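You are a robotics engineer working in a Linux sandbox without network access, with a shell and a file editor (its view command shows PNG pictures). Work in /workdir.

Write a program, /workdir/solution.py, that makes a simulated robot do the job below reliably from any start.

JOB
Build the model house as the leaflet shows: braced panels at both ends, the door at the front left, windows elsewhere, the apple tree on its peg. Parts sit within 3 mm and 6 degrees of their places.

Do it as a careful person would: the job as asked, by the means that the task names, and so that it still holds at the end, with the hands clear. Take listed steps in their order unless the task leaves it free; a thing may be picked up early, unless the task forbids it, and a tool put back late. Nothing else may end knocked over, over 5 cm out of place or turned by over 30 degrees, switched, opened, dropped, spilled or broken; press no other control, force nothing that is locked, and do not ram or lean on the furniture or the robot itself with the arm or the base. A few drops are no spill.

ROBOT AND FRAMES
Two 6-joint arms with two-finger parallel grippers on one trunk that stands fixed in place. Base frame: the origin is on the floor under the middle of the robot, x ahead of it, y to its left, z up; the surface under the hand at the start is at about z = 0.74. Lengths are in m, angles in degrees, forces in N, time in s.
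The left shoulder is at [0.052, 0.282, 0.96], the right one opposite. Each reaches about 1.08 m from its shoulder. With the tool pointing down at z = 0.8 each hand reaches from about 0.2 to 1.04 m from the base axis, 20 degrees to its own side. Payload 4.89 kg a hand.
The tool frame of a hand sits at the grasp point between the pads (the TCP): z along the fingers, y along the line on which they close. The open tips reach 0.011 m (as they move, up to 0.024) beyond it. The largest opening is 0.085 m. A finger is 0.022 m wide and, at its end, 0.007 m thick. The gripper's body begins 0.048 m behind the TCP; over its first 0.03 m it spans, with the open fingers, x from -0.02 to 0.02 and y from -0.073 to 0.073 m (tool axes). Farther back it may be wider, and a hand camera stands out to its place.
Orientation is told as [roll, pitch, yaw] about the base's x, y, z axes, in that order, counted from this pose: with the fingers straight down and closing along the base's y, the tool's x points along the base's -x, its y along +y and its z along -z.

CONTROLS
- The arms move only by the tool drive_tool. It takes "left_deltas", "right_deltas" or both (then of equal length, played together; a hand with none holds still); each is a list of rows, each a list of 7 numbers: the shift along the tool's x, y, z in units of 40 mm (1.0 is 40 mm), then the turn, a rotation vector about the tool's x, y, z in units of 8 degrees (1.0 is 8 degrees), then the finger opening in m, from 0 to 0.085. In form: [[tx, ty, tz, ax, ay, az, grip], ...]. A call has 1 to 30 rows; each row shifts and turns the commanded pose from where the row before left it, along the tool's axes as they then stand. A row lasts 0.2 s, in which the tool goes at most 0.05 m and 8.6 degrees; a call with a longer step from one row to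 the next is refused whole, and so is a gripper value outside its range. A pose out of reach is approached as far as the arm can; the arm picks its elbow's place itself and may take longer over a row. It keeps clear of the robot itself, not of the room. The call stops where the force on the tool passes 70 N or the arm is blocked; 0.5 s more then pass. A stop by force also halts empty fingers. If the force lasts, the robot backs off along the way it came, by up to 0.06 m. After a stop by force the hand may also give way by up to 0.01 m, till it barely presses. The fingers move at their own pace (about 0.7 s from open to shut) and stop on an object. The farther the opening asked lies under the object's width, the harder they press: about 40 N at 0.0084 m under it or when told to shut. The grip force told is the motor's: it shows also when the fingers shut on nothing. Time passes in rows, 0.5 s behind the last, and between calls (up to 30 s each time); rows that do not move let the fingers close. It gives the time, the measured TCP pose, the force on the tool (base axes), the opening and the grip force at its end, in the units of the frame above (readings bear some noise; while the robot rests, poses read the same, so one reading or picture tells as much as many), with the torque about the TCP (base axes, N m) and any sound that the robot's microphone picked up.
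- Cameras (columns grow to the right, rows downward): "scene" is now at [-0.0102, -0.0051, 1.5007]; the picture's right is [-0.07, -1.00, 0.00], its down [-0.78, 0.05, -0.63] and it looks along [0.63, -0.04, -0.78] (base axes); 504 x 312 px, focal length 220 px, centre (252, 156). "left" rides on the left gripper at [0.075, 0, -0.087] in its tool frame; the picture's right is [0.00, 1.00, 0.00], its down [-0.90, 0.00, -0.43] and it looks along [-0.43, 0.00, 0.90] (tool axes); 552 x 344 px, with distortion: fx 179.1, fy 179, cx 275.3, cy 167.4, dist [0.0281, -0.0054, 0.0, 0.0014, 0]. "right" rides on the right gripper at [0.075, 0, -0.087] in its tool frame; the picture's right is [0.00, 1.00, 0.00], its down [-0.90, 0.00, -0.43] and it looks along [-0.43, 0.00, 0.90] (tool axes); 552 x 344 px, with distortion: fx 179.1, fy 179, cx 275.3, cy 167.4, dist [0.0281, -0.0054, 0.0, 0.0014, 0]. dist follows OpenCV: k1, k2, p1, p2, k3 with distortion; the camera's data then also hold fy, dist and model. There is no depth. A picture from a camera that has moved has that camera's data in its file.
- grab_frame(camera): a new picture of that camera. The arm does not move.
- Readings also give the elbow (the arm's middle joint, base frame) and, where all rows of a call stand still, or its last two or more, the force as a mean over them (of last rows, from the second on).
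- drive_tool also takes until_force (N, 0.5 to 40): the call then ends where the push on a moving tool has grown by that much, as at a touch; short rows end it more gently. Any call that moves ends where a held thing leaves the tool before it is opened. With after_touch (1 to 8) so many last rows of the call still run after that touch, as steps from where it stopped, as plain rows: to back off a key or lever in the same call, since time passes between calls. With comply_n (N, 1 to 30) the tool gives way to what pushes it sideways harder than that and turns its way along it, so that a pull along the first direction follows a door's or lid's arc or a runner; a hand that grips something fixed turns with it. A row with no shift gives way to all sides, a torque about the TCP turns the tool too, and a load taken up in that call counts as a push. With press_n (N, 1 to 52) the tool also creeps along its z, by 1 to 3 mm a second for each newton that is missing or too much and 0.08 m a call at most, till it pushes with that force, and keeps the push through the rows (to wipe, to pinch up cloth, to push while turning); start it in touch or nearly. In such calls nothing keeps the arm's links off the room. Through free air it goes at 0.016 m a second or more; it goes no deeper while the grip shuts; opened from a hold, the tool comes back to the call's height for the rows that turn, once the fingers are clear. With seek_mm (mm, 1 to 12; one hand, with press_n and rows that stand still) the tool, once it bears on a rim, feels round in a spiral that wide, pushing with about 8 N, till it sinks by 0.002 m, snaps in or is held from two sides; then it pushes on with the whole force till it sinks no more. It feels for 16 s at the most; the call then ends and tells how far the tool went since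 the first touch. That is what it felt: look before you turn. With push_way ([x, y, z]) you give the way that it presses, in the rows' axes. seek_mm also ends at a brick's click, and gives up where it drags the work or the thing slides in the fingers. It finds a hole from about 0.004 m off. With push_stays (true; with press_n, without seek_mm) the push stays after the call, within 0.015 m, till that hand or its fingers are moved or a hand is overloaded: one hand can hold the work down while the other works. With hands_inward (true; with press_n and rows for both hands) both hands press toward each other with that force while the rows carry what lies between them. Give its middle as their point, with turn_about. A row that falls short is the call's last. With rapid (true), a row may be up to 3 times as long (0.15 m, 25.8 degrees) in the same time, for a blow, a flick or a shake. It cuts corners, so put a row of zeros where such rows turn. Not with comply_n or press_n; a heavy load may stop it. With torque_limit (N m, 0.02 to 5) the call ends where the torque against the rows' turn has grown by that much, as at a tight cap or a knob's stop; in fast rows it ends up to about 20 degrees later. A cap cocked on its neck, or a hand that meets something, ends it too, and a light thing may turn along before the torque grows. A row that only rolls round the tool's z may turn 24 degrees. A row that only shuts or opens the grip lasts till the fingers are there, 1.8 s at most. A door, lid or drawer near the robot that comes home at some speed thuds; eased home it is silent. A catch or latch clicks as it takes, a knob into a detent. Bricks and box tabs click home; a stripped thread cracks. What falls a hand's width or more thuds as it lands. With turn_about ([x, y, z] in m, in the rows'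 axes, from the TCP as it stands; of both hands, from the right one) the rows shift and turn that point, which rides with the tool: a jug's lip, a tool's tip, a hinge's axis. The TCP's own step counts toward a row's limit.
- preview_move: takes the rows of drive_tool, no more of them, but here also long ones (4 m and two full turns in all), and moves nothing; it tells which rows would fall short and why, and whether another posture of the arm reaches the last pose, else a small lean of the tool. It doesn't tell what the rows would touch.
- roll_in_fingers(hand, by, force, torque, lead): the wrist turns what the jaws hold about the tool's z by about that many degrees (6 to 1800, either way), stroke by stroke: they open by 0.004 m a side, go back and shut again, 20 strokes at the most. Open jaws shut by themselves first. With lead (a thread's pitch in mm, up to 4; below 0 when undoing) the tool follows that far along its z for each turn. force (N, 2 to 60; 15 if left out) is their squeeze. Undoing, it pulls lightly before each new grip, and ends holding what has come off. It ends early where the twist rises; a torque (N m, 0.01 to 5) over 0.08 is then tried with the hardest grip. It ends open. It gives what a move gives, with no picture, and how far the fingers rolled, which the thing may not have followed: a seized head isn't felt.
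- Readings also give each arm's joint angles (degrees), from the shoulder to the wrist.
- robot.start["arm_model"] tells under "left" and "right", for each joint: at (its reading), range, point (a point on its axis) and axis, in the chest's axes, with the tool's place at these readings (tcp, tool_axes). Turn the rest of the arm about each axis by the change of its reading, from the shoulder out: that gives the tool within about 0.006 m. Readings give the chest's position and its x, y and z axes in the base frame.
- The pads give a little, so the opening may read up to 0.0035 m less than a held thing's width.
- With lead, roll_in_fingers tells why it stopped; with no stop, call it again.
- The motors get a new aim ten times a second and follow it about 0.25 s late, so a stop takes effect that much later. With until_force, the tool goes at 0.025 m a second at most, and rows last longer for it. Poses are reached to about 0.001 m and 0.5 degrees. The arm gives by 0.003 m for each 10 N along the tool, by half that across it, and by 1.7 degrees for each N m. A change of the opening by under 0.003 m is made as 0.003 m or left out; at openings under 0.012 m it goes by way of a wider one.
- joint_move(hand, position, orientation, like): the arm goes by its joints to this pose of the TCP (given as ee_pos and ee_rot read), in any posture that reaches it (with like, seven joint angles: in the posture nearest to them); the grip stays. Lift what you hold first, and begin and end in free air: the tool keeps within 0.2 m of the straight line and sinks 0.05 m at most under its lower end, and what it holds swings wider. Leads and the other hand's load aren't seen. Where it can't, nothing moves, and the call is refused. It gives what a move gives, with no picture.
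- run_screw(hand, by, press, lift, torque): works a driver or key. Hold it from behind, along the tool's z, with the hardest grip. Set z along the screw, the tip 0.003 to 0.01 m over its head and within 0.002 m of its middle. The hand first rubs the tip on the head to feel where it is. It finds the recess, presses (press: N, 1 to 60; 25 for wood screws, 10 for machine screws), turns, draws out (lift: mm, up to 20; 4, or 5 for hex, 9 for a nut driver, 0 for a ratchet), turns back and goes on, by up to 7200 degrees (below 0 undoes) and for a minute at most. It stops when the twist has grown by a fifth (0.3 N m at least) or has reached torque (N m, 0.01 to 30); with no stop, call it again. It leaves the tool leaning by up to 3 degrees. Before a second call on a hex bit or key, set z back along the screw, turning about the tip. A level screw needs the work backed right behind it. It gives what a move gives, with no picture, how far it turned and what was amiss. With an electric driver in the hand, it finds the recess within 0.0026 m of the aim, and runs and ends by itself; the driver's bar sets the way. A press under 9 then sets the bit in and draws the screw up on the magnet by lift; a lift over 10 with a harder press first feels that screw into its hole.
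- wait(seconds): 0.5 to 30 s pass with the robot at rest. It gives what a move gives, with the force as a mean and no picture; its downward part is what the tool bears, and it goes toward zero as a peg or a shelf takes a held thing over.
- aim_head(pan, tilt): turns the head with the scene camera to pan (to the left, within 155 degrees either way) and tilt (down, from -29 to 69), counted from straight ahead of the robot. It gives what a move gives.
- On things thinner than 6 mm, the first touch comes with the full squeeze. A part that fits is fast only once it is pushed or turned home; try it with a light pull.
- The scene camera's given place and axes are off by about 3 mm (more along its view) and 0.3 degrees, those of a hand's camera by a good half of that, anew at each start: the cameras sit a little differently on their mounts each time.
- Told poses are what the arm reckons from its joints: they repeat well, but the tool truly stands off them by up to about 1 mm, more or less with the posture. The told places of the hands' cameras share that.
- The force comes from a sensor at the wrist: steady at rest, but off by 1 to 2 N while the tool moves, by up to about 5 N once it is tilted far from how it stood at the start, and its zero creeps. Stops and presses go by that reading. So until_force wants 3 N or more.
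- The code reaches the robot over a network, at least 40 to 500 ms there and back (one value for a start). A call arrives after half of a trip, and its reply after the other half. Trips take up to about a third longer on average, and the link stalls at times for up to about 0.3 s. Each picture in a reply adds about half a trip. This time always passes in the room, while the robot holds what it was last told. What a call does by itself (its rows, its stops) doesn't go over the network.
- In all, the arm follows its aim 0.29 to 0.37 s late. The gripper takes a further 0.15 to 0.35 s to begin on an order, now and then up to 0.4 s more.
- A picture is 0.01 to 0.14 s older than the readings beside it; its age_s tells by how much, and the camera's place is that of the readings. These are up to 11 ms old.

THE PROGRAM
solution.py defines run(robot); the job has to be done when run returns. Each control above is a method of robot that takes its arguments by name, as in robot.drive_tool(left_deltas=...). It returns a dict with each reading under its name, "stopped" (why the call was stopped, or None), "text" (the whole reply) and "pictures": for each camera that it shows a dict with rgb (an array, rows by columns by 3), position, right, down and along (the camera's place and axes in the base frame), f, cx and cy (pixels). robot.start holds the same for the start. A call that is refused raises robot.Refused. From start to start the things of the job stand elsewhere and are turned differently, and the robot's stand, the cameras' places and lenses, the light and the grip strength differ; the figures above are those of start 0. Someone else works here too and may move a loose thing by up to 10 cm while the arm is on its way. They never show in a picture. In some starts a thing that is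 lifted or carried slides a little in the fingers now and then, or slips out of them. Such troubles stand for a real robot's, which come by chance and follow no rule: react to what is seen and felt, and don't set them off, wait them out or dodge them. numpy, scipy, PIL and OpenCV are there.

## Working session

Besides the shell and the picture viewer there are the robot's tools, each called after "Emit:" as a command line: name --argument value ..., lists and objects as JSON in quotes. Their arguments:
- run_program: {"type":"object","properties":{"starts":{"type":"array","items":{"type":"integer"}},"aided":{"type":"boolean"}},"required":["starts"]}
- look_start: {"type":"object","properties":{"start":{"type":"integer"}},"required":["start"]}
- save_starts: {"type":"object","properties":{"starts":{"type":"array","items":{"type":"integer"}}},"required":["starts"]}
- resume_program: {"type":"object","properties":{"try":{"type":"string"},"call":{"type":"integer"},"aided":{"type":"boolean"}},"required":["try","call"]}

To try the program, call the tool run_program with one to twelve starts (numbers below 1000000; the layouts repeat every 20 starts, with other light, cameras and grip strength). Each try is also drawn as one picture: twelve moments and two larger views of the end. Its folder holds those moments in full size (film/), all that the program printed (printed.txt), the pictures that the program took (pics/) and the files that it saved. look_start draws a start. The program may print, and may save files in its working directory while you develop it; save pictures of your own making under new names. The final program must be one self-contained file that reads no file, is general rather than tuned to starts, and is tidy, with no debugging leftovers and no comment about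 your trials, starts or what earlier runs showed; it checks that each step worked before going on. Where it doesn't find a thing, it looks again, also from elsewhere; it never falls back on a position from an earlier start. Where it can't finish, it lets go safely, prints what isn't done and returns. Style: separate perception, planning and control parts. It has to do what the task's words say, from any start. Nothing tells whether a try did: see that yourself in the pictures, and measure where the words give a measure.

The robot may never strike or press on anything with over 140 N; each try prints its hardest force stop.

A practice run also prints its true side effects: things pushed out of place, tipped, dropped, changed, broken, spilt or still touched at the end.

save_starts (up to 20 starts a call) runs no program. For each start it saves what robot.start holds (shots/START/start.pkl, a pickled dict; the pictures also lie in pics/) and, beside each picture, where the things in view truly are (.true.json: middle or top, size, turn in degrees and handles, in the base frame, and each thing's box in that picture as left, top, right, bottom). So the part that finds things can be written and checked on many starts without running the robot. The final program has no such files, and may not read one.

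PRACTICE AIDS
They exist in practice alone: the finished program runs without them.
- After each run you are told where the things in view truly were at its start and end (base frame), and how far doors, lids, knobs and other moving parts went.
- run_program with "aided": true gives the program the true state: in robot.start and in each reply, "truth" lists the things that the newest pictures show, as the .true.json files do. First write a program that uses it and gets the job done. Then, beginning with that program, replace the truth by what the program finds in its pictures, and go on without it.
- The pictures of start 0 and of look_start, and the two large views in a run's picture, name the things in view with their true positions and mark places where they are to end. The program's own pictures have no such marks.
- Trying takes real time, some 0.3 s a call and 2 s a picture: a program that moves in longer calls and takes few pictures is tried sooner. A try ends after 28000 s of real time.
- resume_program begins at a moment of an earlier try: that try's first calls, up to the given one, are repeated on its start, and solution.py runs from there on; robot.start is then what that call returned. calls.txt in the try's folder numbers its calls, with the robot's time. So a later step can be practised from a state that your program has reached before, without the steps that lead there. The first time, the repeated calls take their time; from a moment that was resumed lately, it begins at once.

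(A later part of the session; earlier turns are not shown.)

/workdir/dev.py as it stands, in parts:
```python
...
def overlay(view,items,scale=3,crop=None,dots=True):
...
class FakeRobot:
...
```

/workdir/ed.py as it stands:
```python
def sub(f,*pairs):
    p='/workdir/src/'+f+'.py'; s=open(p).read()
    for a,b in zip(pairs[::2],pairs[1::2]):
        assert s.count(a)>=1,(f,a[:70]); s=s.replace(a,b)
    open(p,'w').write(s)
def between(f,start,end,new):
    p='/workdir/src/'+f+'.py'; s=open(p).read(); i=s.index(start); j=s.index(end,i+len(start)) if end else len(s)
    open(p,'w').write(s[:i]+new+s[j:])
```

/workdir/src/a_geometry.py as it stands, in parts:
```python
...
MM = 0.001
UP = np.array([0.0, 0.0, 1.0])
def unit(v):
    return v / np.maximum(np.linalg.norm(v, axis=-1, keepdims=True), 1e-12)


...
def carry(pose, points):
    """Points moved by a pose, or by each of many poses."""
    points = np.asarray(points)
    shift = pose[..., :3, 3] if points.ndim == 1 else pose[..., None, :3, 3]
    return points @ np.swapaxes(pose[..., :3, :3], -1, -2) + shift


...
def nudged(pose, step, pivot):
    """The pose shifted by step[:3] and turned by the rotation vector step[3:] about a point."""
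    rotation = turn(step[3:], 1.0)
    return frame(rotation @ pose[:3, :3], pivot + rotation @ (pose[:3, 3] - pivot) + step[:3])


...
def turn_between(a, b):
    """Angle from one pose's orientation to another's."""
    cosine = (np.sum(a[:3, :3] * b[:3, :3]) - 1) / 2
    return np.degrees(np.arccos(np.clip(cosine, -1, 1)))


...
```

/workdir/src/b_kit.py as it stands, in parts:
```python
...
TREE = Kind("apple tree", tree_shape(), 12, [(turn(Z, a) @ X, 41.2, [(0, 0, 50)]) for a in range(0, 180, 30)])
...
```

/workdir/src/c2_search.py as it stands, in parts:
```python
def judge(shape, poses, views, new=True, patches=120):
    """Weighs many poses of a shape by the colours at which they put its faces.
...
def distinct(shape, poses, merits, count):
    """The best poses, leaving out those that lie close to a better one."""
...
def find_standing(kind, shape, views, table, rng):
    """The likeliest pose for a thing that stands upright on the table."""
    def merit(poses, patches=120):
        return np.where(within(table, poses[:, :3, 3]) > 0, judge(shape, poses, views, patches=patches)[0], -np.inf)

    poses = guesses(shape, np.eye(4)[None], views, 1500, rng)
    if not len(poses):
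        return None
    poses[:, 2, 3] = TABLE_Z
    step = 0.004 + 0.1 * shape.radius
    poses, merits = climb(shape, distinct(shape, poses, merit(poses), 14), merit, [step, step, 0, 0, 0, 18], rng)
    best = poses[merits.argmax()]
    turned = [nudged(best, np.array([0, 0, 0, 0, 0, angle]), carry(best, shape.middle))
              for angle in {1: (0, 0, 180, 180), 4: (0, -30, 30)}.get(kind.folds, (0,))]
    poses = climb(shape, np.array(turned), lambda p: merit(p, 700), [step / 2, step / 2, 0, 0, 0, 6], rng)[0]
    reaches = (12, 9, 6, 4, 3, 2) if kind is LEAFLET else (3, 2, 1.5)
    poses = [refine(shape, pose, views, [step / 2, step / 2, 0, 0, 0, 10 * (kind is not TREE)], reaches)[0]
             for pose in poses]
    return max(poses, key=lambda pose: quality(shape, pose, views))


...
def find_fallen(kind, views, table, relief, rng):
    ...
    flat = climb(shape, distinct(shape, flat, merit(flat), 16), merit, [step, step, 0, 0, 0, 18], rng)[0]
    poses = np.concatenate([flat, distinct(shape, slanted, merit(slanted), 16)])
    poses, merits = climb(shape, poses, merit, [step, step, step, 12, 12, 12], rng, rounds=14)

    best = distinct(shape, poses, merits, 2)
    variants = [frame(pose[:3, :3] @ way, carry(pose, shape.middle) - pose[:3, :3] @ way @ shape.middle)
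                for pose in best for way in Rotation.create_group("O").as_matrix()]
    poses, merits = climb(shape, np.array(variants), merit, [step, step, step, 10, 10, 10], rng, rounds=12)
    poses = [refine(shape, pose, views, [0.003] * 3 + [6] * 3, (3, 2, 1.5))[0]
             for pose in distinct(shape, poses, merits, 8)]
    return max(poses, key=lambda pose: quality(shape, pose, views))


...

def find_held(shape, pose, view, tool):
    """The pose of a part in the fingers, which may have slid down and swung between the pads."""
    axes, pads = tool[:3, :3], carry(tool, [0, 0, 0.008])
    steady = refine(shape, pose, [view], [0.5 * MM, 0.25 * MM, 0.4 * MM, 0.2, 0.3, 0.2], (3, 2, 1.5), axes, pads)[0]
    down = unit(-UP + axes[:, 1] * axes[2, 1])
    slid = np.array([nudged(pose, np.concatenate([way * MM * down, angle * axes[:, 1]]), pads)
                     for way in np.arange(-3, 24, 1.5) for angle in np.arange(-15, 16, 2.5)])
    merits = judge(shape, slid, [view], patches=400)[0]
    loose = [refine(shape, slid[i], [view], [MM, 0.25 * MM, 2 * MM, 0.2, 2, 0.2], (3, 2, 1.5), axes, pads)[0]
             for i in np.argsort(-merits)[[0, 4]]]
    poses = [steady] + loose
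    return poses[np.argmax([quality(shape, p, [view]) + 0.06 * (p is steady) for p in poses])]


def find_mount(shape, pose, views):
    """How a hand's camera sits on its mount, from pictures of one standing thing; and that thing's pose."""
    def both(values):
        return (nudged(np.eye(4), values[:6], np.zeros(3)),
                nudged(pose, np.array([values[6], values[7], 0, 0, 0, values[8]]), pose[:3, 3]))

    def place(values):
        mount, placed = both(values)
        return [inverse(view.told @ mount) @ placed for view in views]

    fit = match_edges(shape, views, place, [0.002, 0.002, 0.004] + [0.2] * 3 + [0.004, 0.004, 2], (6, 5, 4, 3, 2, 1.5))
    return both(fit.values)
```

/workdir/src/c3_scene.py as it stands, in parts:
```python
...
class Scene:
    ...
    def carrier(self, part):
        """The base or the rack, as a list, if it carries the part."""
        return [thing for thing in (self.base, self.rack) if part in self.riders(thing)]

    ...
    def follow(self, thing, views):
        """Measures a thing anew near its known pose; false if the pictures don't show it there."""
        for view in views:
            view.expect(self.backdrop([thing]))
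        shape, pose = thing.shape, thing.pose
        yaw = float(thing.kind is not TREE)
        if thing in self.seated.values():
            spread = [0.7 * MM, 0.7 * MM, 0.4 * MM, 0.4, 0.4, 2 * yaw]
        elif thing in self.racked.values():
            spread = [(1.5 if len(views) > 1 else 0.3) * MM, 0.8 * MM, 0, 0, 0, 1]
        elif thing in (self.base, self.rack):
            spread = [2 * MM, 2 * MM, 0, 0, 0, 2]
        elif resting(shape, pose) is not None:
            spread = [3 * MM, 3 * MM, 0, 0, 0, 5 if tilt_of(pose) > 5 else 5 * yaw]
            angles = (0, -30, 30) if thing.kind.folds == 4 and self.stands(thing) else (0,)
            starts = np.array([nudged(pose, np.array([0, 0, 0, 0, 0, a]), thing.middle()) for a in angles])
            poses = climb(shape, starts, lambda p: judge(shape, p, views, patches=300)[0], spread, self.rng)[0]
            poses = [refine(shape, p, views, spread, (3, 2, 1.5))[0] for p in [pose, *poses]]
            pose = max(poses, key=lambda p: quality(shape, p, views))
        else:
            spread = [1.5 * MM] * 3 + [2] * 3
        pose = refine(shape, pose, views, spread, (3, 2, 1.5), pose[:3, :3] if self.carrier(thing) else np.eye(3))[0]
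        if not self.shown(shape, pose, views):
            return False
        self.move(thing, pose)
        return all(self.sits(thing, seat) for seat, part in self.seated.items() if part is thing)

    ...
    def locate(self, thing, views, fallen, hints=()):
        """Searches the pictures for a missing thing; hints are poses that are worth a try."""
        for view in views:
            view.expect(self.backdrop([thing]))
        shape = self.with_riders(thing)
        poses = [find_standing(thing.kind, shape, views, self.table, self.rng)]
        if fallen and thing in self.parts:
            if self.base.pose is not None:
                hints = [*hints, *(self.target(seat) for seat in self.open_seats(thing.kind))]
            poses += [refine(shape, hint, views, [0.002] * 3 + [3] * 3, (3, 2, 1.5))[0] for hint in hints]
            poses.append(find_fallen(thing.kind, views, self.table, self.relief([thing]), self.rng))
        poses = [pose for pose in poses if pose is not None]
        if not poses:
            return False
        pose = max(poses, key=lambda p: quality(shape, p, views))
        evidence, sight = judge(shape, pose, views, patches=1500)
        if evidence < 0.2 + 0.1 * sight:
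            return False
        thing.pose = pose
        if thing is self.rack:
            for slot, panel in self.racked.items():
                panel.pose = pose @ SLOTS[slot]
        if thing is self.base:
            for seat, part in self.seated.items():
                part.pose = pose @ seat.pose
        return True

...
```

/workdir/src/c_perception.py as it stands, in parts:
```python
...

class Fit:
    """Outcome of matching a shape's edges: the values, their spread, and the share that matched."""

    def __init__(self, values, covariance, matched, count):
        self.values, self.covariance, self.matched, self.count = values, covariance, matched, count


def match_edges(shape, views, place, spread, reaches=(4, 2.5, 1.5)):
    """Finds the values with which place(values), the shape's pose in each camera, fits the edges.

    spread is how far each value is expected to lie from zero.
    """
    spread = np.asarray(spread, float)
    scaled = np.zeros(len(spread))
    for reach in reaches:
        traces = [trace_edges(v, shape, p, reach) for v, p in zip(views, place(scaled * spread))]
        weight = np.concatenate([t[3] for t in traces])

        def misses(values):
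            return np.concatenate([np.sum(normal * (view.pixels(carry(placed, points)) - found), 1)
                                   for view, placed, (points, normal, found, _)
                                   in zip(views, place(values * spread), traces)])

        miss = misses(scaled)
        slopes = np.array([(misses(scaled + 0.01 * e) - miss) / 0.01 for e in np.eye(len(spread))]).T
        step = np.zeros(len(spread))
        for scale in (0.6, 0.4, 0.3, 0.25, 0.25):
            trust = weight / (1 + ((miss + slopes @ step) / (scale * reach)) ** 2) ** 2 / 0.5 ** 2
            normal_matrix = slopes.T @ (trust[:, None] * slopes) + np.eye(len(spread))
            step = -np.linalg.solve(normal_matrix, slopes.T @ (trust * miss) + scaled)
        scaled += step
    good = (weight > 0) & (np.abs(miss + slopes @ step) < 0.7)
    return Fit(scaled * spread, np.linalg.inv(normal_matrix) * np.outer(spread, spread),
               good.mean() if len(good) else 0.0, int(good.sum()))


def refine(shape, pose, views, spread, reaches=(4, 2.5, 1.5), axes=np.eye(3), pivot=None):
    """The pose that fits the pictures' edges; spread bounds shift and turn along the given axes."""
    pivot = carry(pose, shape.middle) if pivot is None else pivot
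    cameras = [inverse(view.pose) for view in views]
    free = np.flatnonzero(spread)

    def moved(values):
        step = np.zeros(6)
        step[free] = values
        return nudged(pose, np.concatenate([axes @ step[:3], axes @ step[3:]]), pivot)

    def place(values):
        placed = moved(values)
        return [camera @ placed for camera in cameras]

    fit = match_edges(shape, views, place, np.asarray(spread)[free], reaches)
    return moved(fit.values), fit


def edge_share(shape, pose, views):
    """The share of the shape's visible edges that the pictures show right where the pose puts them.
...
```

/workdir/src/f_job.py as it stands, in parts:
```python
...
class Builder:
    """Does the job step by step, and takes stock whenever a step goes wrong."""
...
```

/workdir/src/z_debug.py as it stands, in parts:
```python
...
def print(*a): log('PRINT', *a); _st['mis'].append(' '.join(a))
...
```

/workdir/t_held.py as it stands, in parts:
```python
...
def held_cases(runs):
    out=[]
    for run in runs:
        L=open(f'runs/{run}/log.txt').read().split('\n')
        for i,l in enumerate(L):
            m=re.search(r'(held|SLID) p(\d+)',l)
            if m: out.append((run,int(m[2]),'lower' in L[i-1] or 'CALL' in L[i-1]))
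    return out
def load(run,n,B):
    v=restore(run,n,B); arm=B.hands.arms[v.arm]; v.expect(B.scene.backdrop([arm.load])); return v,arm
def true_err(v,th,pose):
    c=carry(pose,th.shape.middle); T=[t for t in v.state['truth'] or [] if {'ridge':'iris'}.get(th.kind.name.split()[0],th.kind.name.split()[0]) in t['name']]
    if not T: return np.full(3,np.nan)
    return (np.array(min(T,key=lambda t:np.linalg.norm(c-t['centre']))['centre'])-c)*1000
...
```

View /workdir/v/a.png

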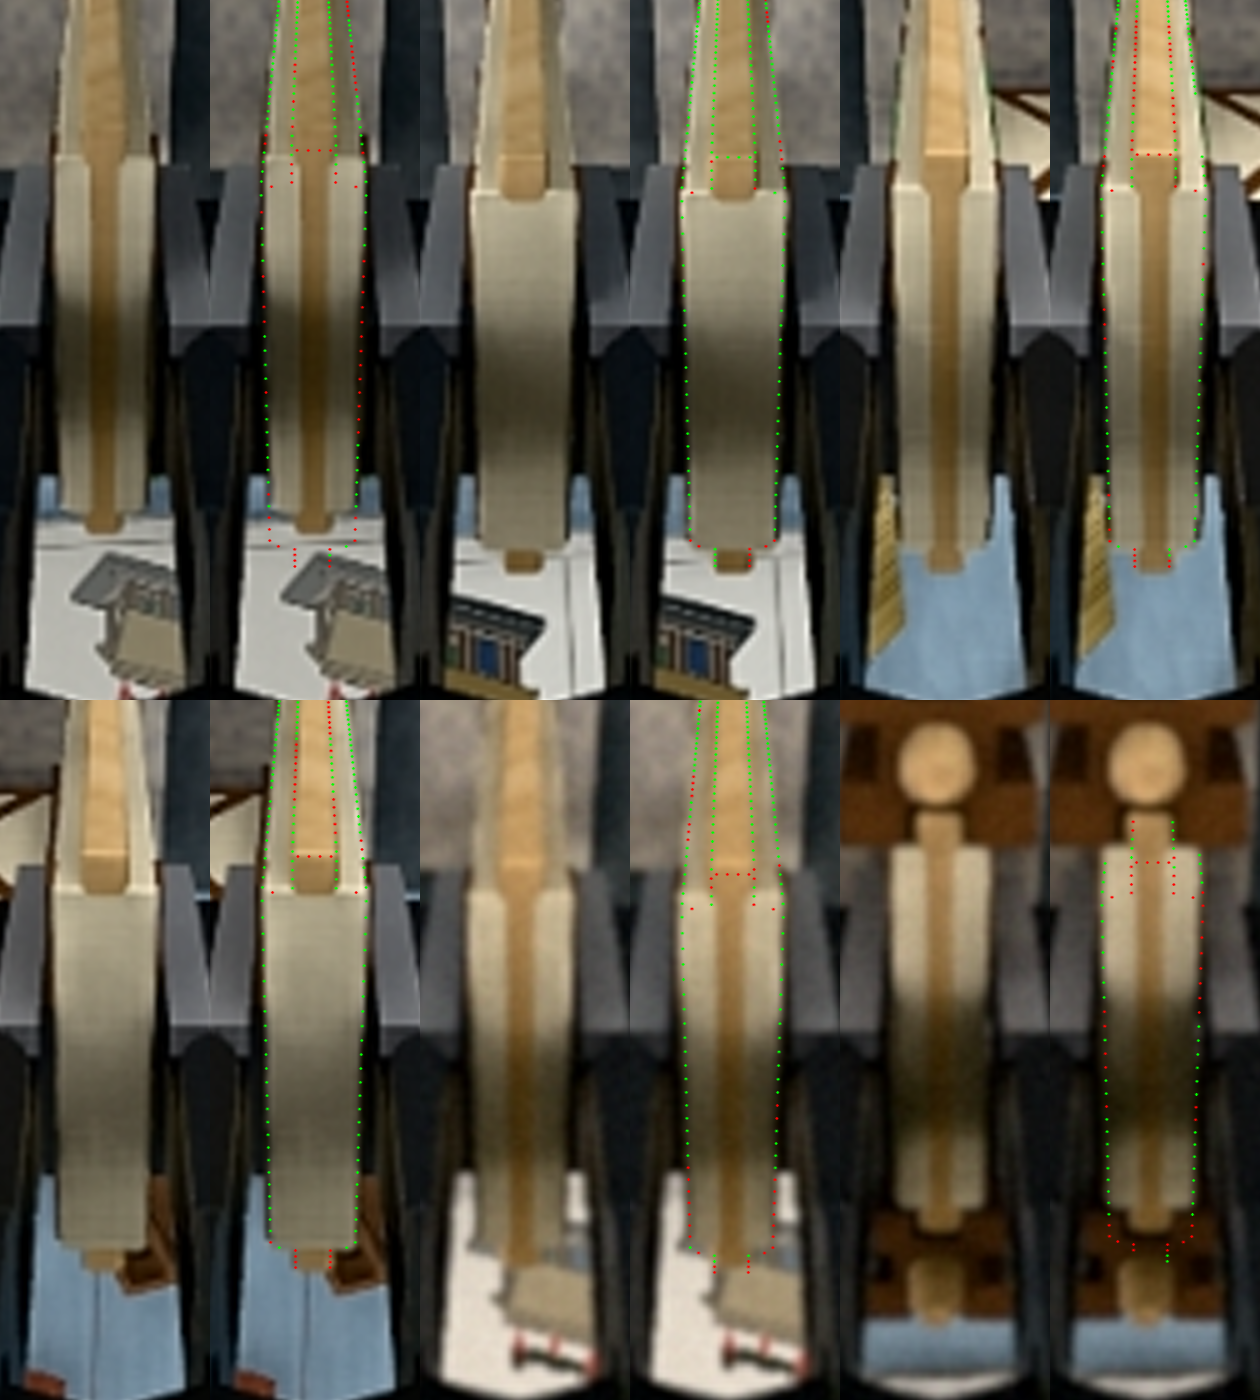

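```bash
cd /workdir && python - <<'EOF'
from ed import *
between('c2_search','def find_held','def find_mount','''def find_held(shape, pose, view, tool, steady):
    """The pose of a part in the fingers, which may have slid and swung between the pads.

    If it has not, steady is how far it may still lie from the given pose along and about the tool's axes.
    """
    axes, pads = tool[:3, :3], carry(tool, [0, 0, 0.008])
    down = unit(-UP + axes[:, 1] * axes[2, 1])
    starts = [nudged(pose, np.concatenate([way * MM * down, angle * axes[:, 1]]), pads)
              for way in range(-4, 22, 2) for angle in (-7, -3.5, 0, 3.5, 7)]
    poses = [refine(shape, pose, [view], steady, axes, pads)]
    poses += [refine(shape, start, [view], [0.5 * MM, 0.25 * MM, MM, 0.2, 1, 0.2], axes, pads) for start in starts]
    evidence, sight = judge(shape, np.array(poses), [view], patches=1500)
    merits = 0.5 * evidence / (sight[0] + 0.01)
    merits += [edge_share(shape, p, [view]) - 0.015 * turn_between(p, pose) for p in poses]
    merits[0] += 0.12
    return poses[merits.argmax()]


''')
between('c_perception','class Fit','def match_edges','')
sub('c_perception','def match_edges(shape, views, place, spread, reaches=(4, 2.5, 1.5)):','def match_edges(shape, views, place, spread, reaches):',
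'''    good = (weight > 0) & (np.abs(miss + slopes @ step) < 0.7)
    return Fit(scaled * spread, np.linalg.inv(normal_matrix) * np.outer(spread, spread),
               good.mean() if len(good) else 0.0, int(good.sum()))
''','''    return scaled * spread
''',
'def refine(shape, pose, views, spread, reaches=(4, 2.5, 1.5), axes=np.eye(3), pivot=None):','def refine(shape, pose, views, spread, axes=np.eye(3), pivot=None, reaches=(3, 2, 1.5)):',
'''    fit = match_edges(shape, views, place, np.asarray(spread)[free], reaches)
    return moved(fit.values), fit
''','''    return moved(match_edges(shape, views, place, np.asarray(spread)[free], reaches))
''')
sub('c2_search','''10 * (kind is not TREE)], reaches)[0]''','''10 * (kind is not TREE)], reaches=reaches)''',
'''    poses = [refine(shape, pose, views, [0.003] * 3 + [6] * 3, (3, 2, 1.5))[0]
             for pose in distinct(shape, poses, merits, 8)]''','''    poses = [refine(shape, pose, views, [0.003] * 3 + [6] * 3) for pose in distinct(shape, poses, merits, 8)]''',
'''    fit = match_edges(shape, views, place, [0.002, 0.002, 0.004] + [0.2] * 3 + [0.004, 0.004, 2], (6, 5, 4, 3, 2, 1.5))
    return both(fit.values)''','''    spread = [0.002, 0.002, 0.004] + [0.2] * 3 + [0.004, 0.004, 2]
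    return both(match_edges(shape, views, place, spread, (6, 5, 4, 3, 2, 1.5)))''')
sub('c3_scene','refine(shape, p, views, spread, (3, 2, 1.5))[0]','refine(shape, p, views, spread)',
'refine(shape, pose, views, spread, (3, 2, 1.5), pose[:3, :3] if self.carrier(thing) else np.eye(3))[0]','refine(shape, pose, views, spread, pose[:3, :3] if self.carrier(thing) else np.eye(3))',
'refine(shape, hint, views, [0.002] * 3 + [3] * 3, (3, 2, 1.5))[0]','refine(shape, hint, views, [0.002] * 3 + [3] * 3)')
EOF
grep -n "refine(" src/*.py | cut -c1-170
cat > t_held2.py <<'EOF'
from t_held import *
B=Builder(FakeRobot(0)); rng=np.random.default_rng(0); ST=[.5*MM,.25*MM,.4*MM,.2,.3,.2]
res=collections.defaultdict(list)
for run,n,contact in held_cases(sys.argv[1:]):
    v,arm=load(run,n,B); th=arm.load; sh=th.shape; pose=arm.pose@arm.hold; axes=arm.pose[:3,:3]; pads=carry(arm.pose,[0,0,.008])
    p=find_held(sh,pose,v,arm.pose,ST); d=axes.T@(p[:3,3]-pose[:3,3])*1000; e0=true_err(v,th,pose); e1=true_err(v,th,p)
    if np.linalg.norm(d)>1.6 or abs(e1[2])>1.6: print(run,n,th.kind.name,'contact'*contact,'moved',d,'%.1f'%turn_between(p,pose),'true before',e0,'after',e1)
    if contact or abs(e1[2])>1.6: continue
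    dz,an=rng.uniform(3,14),rng.choice([0,0,0,1,-1,5,-5])
    q=nudged(p,np.concatenate([dz*MM*UP,an*axes[:,1]]),pads); r=find_held(sh,q,v,arm.pose,ST)
    res[th.kind.name.split()[-1]].append((dz,an,*(axes.T@(r[:3,3]-p[:3,3])*1000),turn_between(r,p)))
for k,R in res.items():
    R=np.array(R); bad=(np.abs(R[:,2])>1.5)|(np.abs(R[:,4])>2); print(k,len(R),'bad',bad.sum(),'rms',np.sqrt((R[~bad,2:]**2).mean(0))); 
    if bad.any(): print(R[bad])
EOF
time python t_held2.py 011_start0 011_start1 011_start2 011_start3
```

```text
src/c2_search.py:119:    poses = [refine(shape, pose, views, [step / 2, step / 2, 0, 0, 0, 10 * (kind is not TREE)], reaches=reaches)
src/c2_search.py:156:    poses = [refine(shape, pose, views, [0.003] * 3 + [6] * 3) for pose in distinct(shape, poses, merits, 8)]
src/c2_search.py:179:    poses = [refine(shape, pose, [view], steady, axes, pads)]
src/c2_search.py:180:    poses += [refine(shape, start, [view], [0.5 * MM, 0.25 * MM, MM, 0.2, 1, 0.2], axes, pads) for start in starts]
src/c3_scene.py:114:            poses = [refine(shape, p, views, spread) for p in [pose, *poses]]
src/c3_scene.py:118:        pose = refine(shape, pose, views, spread, pose[:3, :3] if self.carrier(thing) else np.eye(3))
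src/c3_scene.py:166:            poses += [refine(shape, hint, views, [0.002] * 3 + [3] * 3) for hint in hints]
src/c_perception.py:247:def refine(shape, pose, views, spread, axes=np.eye(3), pivot=None, reaches=(3, 2, 1.5)):
011_start0 66 braced panel contact moved [-2.52 -0.15  5.45] 3.7 true before [-1.81 -0.1  -5.33] after [-2.19  0.05  0.19]
011_start0 67 braced panel contact moved [-3.23 -0.18  6.25] 3.6 true before [-2.17 -0.84 -4.95] after [-3.3  -0.61  1.37]
011_start0 68 braced panel contact moved [-2.6   0.26  9.43] 3.1 true before [-1.29  0.07 -7.96] after [-2.06 -0.16  1.52]
011_start0 69 braced panel contact moved [-1.68  0.04  9.06] 2.4 true before [-1.85  0.22 -9.13] after [-2.08  0.21 -0.04]
011_start0 70 braced panel contact moved [-2.64  0.19  9.28] 2.9 true before [-1.66 -0.2  -8.6 ] after [-2.5  -0.29  0.74]
011_start0 71 braced panel contact moved [-1.8   0.42  8.83] 2.5 true before [-1.58  0.57 -8.55] after [-1.86  0.15  0.31]
011_start0 72 braced panel contact moved [-1.69  0.24  8.85] 2.5 true before [-1.72 -0.43 -8.43] after [-1.94 -0.64  0.45]
011_start0 73 braced panel contact moved [-2.35  0.52  9.43] 2.6 true before [-2.26 -0.33 -8.41] after [-3.03 -0.83  1.06]
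011_start0 74 braced panel contact moved [-3.54 -0.07  9.72] 3.8 true before [-1.24 -0.07 -8.57] after [-2.61  0.06  1.22]
011_start0 75 braced panel contact moved [-1.71  0.32  8.77] 2.4 true before [-1.8  -0.13 -8.15] after [-2.06 -0.45  0.65]
011_start0 76 braced panel contact moved [-2.75  0.14  9.21] 3.3 true before [-1.85 -0.43 -8.26] after [-2.7  -0.56  1.01]
011_start0 77 braced panel contact moved [-2.32  0.06  9.41] 2.6 true before [-2.57  0.2  -8.13] after [-3.3   0.21  1.32]
011_start0 78 braced panel contact moved [-2.44  0.12  9.52] 3.1 true before [-2.21  0.33 -8.22] after [-2.86  0.32  1.35]
011_start0 79 braced panel contact moved [-1.56  0.36  8.79] 2.2 true before [-1.98  0.46 -8.1 ] after [-2.25  0.16  0.72]
011_start0 80 braced panel contact moved [-2.32  0.04  9.52] 3.0 true before [-2.6  -0.16 -8.07] after [-3.21 -0.13  1.49]
011_start0 81 braced panel contact moved [0.01 0.3  9.18] 0.0 true before [-2.42 -0.04 -7.54] after [-2.43 -0.3   1.64]
011_start0 82 braced panel  moved [-2.63  0.19  9.53] 2.8 true before [-3.13  0.17 -7.45] after [-4.17  0.01  2.11]
011_start0 117 gable  moved [ 2.28 -0.11  0.77] 1.4 true before [-3.64  0.15  0.  ] after [-2.12  0.25  0.78]
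011_start1 34 post contact moved [ 1.3  -0.   11.46] 0.9 true before [ -0.7   -0.26 -10.97] after [ 0.04 -0.25  0.49]
011_start1 43 post contact moved [ 1.15  0.41 -3.46] 1.7 true before [-0.47  0.74  4.38] after [-0.49  0.31  0.96]
011_start1 57 braced panel  moved [ 0.12 -0.2   5.45] 1.3 true before [ 0.07  0.2  -5.55] after [-0.56  0.29 -0.09]
011_start1 58 braced panel contact moved [-0.5   0.54  4.51] 0.1 true before [-0.21  0.23 -4.75] after [-0.65 -0.36 -0.24]
011_start1 59 braced panel contact moved [-0.58  0.18  4.64] 0.3 true before [ 0.28  0.06 -4.59] after [-0.1  -0.13  0.05]
011_start1 60 braced panel contact moved [0.4  0.24 4.05] 0.6 true before [-0.73  0.16 -4.38] after [-0.68 -0.11 -0.32]
011_start1 61 braced panel contact moved [-0.24  0.12  4.62] 0.1 true before [ 0.04 -0.24 -4.46] after [-0.24 -0.39  0.16]
011_start1 62 braced panel contact moved [-0.35  0.1   4.42] 0.1 true before [ 0.14 -0.11 -4.05] after [-0.24 -0.22  0.37]
011_start1 63 braced panel contact moved [-0.23  0.06  3.99] 0.3 true before [-0.14 -0.3  -3.83] after [-0.53 -0.36  0.15]
011_start1 64 braced panel contact moved [0.04 0.39 2.79] 0.2 true before [-0.3   0.06 -3.19] after [-0.16 -0.38 -0.4 ]
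011_start1 65 braced panel contact moved [-0.43  0.16  2.83] 0.1 true before [ 0.15  0.2  -3.  ] after [-0.27  0.03 -0.16]
011_start1 66 braced panel contact moved [-0.09 -0.38  2.46] 0.2 true before [-0.49 -0.54 -2.83] after [-0.44 -0.11 -0.36]
011_start1 67 braced panel contact moved [-0.11  0.11  2.17] 0.3 true before [-0.06  0.64 -1.99] after [-0.02  0.51  0.17]
011_start1 68 braced panel contact moved [-0.08  0.25  1.79] 0.1 true before [ 0.86  0.6  -2.52] after [ 0.79  0.32 -0.73]
011_start1 69 braced panel contact moved [ 0.05 -0.01  0.45] 0.2 true before [ 0.97  0.67 -2.64] after [ 1.04  0.61 -2.2 ]
011_start1 85 window panel  moved [-0.5   0.16  1.92] 0.1 true before [-0.36  0.2  -0.05] after [-0.2  -0.28  1.87]
011_start2 80 door panel contact moved [ 1.36 -0.05 -1.06] 0.7 true before [-2.15  0.1   0.51] after [-1.18 -0.2  -0.55]
011_start3 73 window panel  moved [ 1.84 -0.19 -0.61] 2.4 true before [-0.93  0.45  0.75] after [-0.42  0.58  0.16]
011_start3 90 gable  moved [2.27 0.03 0.87] 2.0 true before [-0.74 -1.49  0.9 ] after [-0.52 -0.29  1.79]
011_start3 91 gable contact moved [ 1.42 -0.38 -1.26] 1.0 true before [-0.22 -0.83  0.28] after [-0.51  0.1  -0.97]
011_start3 93 gable contact moved [ 2.75  0.03 -0.03] 2.4 true before [-0.07 -1.52  0.12] after [ 0.12 -0.04  0.12]
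011_start3 94 gable contact moved [ 2.02 -0.29 -0.94] 1.7 true before [-0.33 -0.75 -0.25] after [-0.52  0.43 -1.16]
011_start3 95 gable contact moved [ 2.02  0.04 -0.54] 1.6 true before [-0.83 -0.86 -0.41] after [-0.66  0.29 -0.92]
011_start3 96 gable contact moved [ 2.08  0.31 -0.45] 1.7 true before [-0.36 -0.36 -1.36] after [ 0.12  0.8  -1.77]
post 24 bad 0 rms [0.23 0.05 0.67 0.46]
panel 24 bad 3 rms [0.46 0.05 0.83 0.66]
[[ 8.5  -5.   -2.1   0.02  0.84  2.1 ]
 [12.79 -5.   -1.53  0.01  0.42  0.93]
 [ 5.93 -5.    2.36 -0.04 -0.16  2.98]]
floor 4 bad 0 rms [0.48 0.01 0.11 0.11]
gable 7 bad 1 rms [0.13 0.02 0.45 0.68]
[[11.66  5.    2.45  0.01  3.78  4.66]]
roof 4 bad 0 rms [0.05 0.01 0.09 0.06]
strip 4 bad 0 rms [0.28 0.02 0.55 0.26]
chimney 8 bad 0 rms [0.4  0.03 0.58 0.56]
tree 2 bad 0 rms [0.74 0.09 0.75 0.6 ]
real	2m54.201s
user	3m16.903s
sys	0m0.512s
```

```bash
cd /workdir && sed -n '167,211p' runs/011_start3/log.txt | grep -v "follow base" | cut -c1-150; grep -h -A5 "DO install 1[34]" runs/011_start[01]/log.txt | grep -E "gable|held|base" | cut -c1-150; cat > t_g.py <<'EOF'
from t_held import *
B=Builder(FakeRobot(0)); ims=[]
for run,n in (('011_start3',90),('011_start2',89),('011_start1',97),('011_start0',117)):
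    v,arm=load(run,n,B)
    im=overlay(v,[(arm.load.shape,arm.load.pose)],5,dots=True); raw=overlay(v,[],5)
    ims+=[raw[70*5:270*5,260*5:292*5],im[70*5:270*5,260*5:292*5]]
cv2.imwrite('v/a.png',np.hstack(ims))
EOF
python t_g.py
```

```text
 612.6 DO install 13 gable right g[ 0.  0. 44.] w14 lean 0>0  p83 real 713
 625.8   follow loft floor True p84 d[-1.0 0.1 0.8|0.0 -0.0 0.0] [1.27 1.4 ] e0.90 TRUE [-0.1  0.4  0.1] y0 t0
 631.7   follow gable True p85 d[-3.6 -1.4 0.0|-0.0 0.0 1.5] [0.37 0.38] e0.92 TRUE [ 0.4 -0.1  0.7] y-1 t0
 641.5   held p86 [-0.02 -0.13 -0.36] [-0.07  0.07  0.02] w0.0141 [0.33 0.33] e0.98 TRUE [-0.7 -0.  -0.5] y-0 t1
 645.2   lower d[-0.0 0.3 -0.2|0.1 -0.2 0.2] F [0.8, 0.3, 1.8] [-0.06, 0.15, 0.02]
 647.8   follow gable True p87 d[-0.2 0.7 0.0|0.1 -0.0 0.7] [0.38 0.38] e0.97 TRUE [ 0.4  0.6 -0.3] y-0 t0
 647.8 DO install 14 gable right g[ 0.  0. 44.] w14 lean 0>0  p87 real 749
 651.3   follow loft floor True p88 d[0.8 -0.4 -0.4|0.3 0.3 0.3] [1.2  1.31] e0.76 TRUE [-0.9 -0.3  0.5] y-0 t0
 657.6   follow gable True p89 d[-2.4 -2.2 0.0|-0.0 0.0 0.9] [0.37 0.38] e0.91 TRUE [-1.8  0.9  0.7] y-0 t0
 669.6   held p90 [0.99 0.03 0.08] [ 0.07  0.01 -0.06] w0.0141 [0.33 0.33] e0.90 TRUE [-0.6 -0.5  1. ] y-0 t0
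 673.0   lower d[0.1 -0.2 3.4|-0.1 -0.3 0.2] F [0.4, 0.1, 0.1] [-0.02, 0.05, 0.0]
 673.0   held p91 [-0.05 -0.33 -0.58] [-0.03  0.19 -0.08] w0.0141 [0.33 0.33] e0.91 TRUE [-0.6 -0.9 -0.3] y-1 t1
 676.3   lower d[-0.1 0.3 3.0|0.1 0.1 -0.2] F [0.3, 0.5, 0.2] [-0.08, 0.04, 0.01]
 676.3   held p92 [-0.34  0.17 -0.69] [-0.03  0.17  0.07] w0.0141 [0.33 0.33] e0.95 TRUE [-0.5 -1.8  0. ] y-0 t3
 679.5   lower d[0.1 0.2 2.6|0.5 0.1 -0.2] F [0.3, 0.0, 1.9] [-0.03, 0.05, -0.01]
 679.5   held p93 [ 0.55  0.05 -0.18] [-0.04  0.09  0.04] w0.0141 [0.33 0.33] e0.92 TRUE [ 0.  -1.  -0.1] y-0 t3
 682.6   lower d[0.4 0.0 3.0|-0.0 -0.3 0.2] F [0.2, 0.1, 0.9] [0.02, 0.06, -0.03]
 682.6   held p94 [ 0.02 -0.28 -0.46] [-0.04  0.15 -0.05] w0.0141 [0.33 0.33] e0.92 TRUE [-0.6 -0.8 -0.7] y-0 t3
 685.7   lower d[-0.1 0.0 3.1|0.1 0.1 -0.1] F [-0.1, 0.1, 0.7] [-0.01, -0.01, 0.01]
 685.7   held p95 [ 0.16  0.05 -0.25] [-0.02  0.1   0.03] w0.0141 [0.33 0.33] e0.91 TRUE [-0.8 -0.8 -0.7] y-0 t3
 688.8   lower d[0.1 -0.6 3.1|0.2 -0.0 -0.2] F [0.2, 0.9, 0.1] [-0.12, 0.12, 0.0]
 688.8   held p96 [ 0.22  0.33 -0.19] [0.04 0.09 0.06] w0.0141 [0.33 0.33] e0.93 TRUE [ 0.  -0.2 -1.5] y0 t3
 692.0   lower d[-0.4 0.1 3.7|-0.2 0.1 0.2] F [0.3, -0.2, -0.1] [0.03, 0.06, -0.01]
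 692.0   held p97 [ 0.29 -0.19 -0.21] [-0.03  0.12 -0.04] w0.0141 [0.33 0.33] e0.98 TRUE [-0.6  0.1 -1.2] y0 t3
 695.4   lower d[0.0 -0.4 2.9|-0.2 -0.4 0.1] F [0.9, 0.3, -0.5] [-0.03, 0.11, 0.0]
 695.4   held p98 [ 0.42 -0.12 -0.03] [ 0.03  0.06 -0.06] w0.0141 [0.33 0.33] e0.91 TRUE [ 0.   0.7 -1.3] y1 t2
 698.4   lower d[0.9 -0.2 7.6|0.5 0.1 -0.2] F [0.5, 0.0, -0.3] [0.01, 0.09, 0.0]
 698.4   held p99 [ 0.69 -0.05  0.27] [-0.03 -0.02  0.01] w0.0141 [0.33 0.33] e0.98 TRUE [-0.6  0.6 -0.6] y-0 t1
 701.9   lower d[-0.3 0.2 0.5|-0.2 0.0 -0.2] F [0.6, 0.6, 0.9] [-0.05, 0.14, -0.02]
 704.4   follow gable True p100 d[-0.6 -0.7 0.2|-0.2 -0.1 -0.3] [0.37 0.38] e0.98 TRUE [-0.2  1.1 -0.5] y-0 t0
 849.7 DO install 13 gable right g[ 0.  0. 44.] w14 lean 0>0  p114 real 1087
 863.0   follow base True p115 d[-0.6 1.3 0.0|0.0 0.0 0.3] [0.35 0.41] e0.99 TRUE [-1.8 -1.1  0. ] y-0 t0
 868.9   follow gable True p116 d[-0.6 -2.6 0.0|-0.0 0.0 2.8] [0.37 0.38] e0.95 TRUE [-2.9  1.   0.7] y-1 t0
 879.8   held p117 [ 1.58 -0.11  0.16] [ 0.04  0.13 -0.07] w0.0140 [0.33 0.33] e0.91 TRUE [-2.1  0.3  0.2] y0 t1
 879.8   follow base True p117 d[0.1 0.2 0.0|0.0 0.0 -0.1] [0.35 0.39] e0.96 TRUE [-2.  -1.1  0. ] y-0 t0
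 886.5 DO install 14 gable right g[ 0.  0. 44.] w14 lean 0>0  p118 real 1125
 890.7   follow base True p119 d[0.5 -1.2 0.0|0.0 0.0 0.0] [0.54 0.59] e0.97 TRUE [-0.9 -0.5  0. ] y-0 t0
 896.9   follow gable True p120 d[-0.7 -1.3 0.0|-0.0 0.0 0.5] [0.37 0.38] e0.97 TRUE [-2.3  0.8  0.7] y-1 t0
 906.9   held p121 [ 1.26 -0.05  0.14] [ 0.04  0.11 -0.05] w0.0140 [0.33 0.33] e0.95 TRUE [-1.2 -0.4 -0.1] y0 t0
 906.9   follow base True p121 d[-0.4 0.0 0.0|0.0 0.0 0.0] [0.53 0.57] e0.94 TRUE [-0.9 -0.9  0. ] y-0 t0
 658.1 DO install 13 gable right g[ 0.  0. 44.] w14 lean 0>0  p94 real 846
 672.4   follow base True p95 d[-0.1 1.0 0.0|0.0 0.0 0.3] [0.36 0.41] e0.98 TRUE [-0.7  0.2  0. ] y-0 t0
 677.7   follow gable True p96 d[1.4 -0.9 0.0|0.0 0.0 0.6] [0.37 0.38] e0.92 TRUE [-0.1  0.2  0.7] y-1 t0
 687.2   held p97 [ 0.35 -0.14 -0.05] [ 0.01  0.09 -0.05] w0.0140 [0.33 0.33] e0.94 TRUE [-0.7 -0.1  0.3] y-0 t0
 687.2   follow base True p97 d[0.2 -0.1 0.0|0.0 0.0 0.0] [0.35 0.37] e0.99 TRUE [-0.6  0.3  0. ] y-0 t0
 693.2 DO install 14 gable right g[ 0.  0. 44.] w14 lean 0>0  p98 real 883
 697.2   follow base True p99 d[0.2 -0.6 0.0|0.0 0.0 0.1] [0.54 0.57] e0.99 TRUE [0.  0.4 0. ] y-0 t0
 702.1   follow gable True p100 d[0.8 -2.7 0.0|-0.0 -0.0 -0.1] [0.37 0.38] e0.98 TRUE [-2.1  0.5  0.7] y-0 t0
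 711.4   held p101 [ 1.22  0.2  -0.06] [ 0.14  0.25 -0.06] w0.0140 [0.33 0.33] e0.98 TRUE [-0.5 -0.1  0.1] y-0 t1
 711.4   follow base True p101 d[-0.3 0.3 0.0|0.0 0.0 0.0] [0.54 0.57] e0.99 TRUE [-0.3  0.1  0. ] y-0 t0
```

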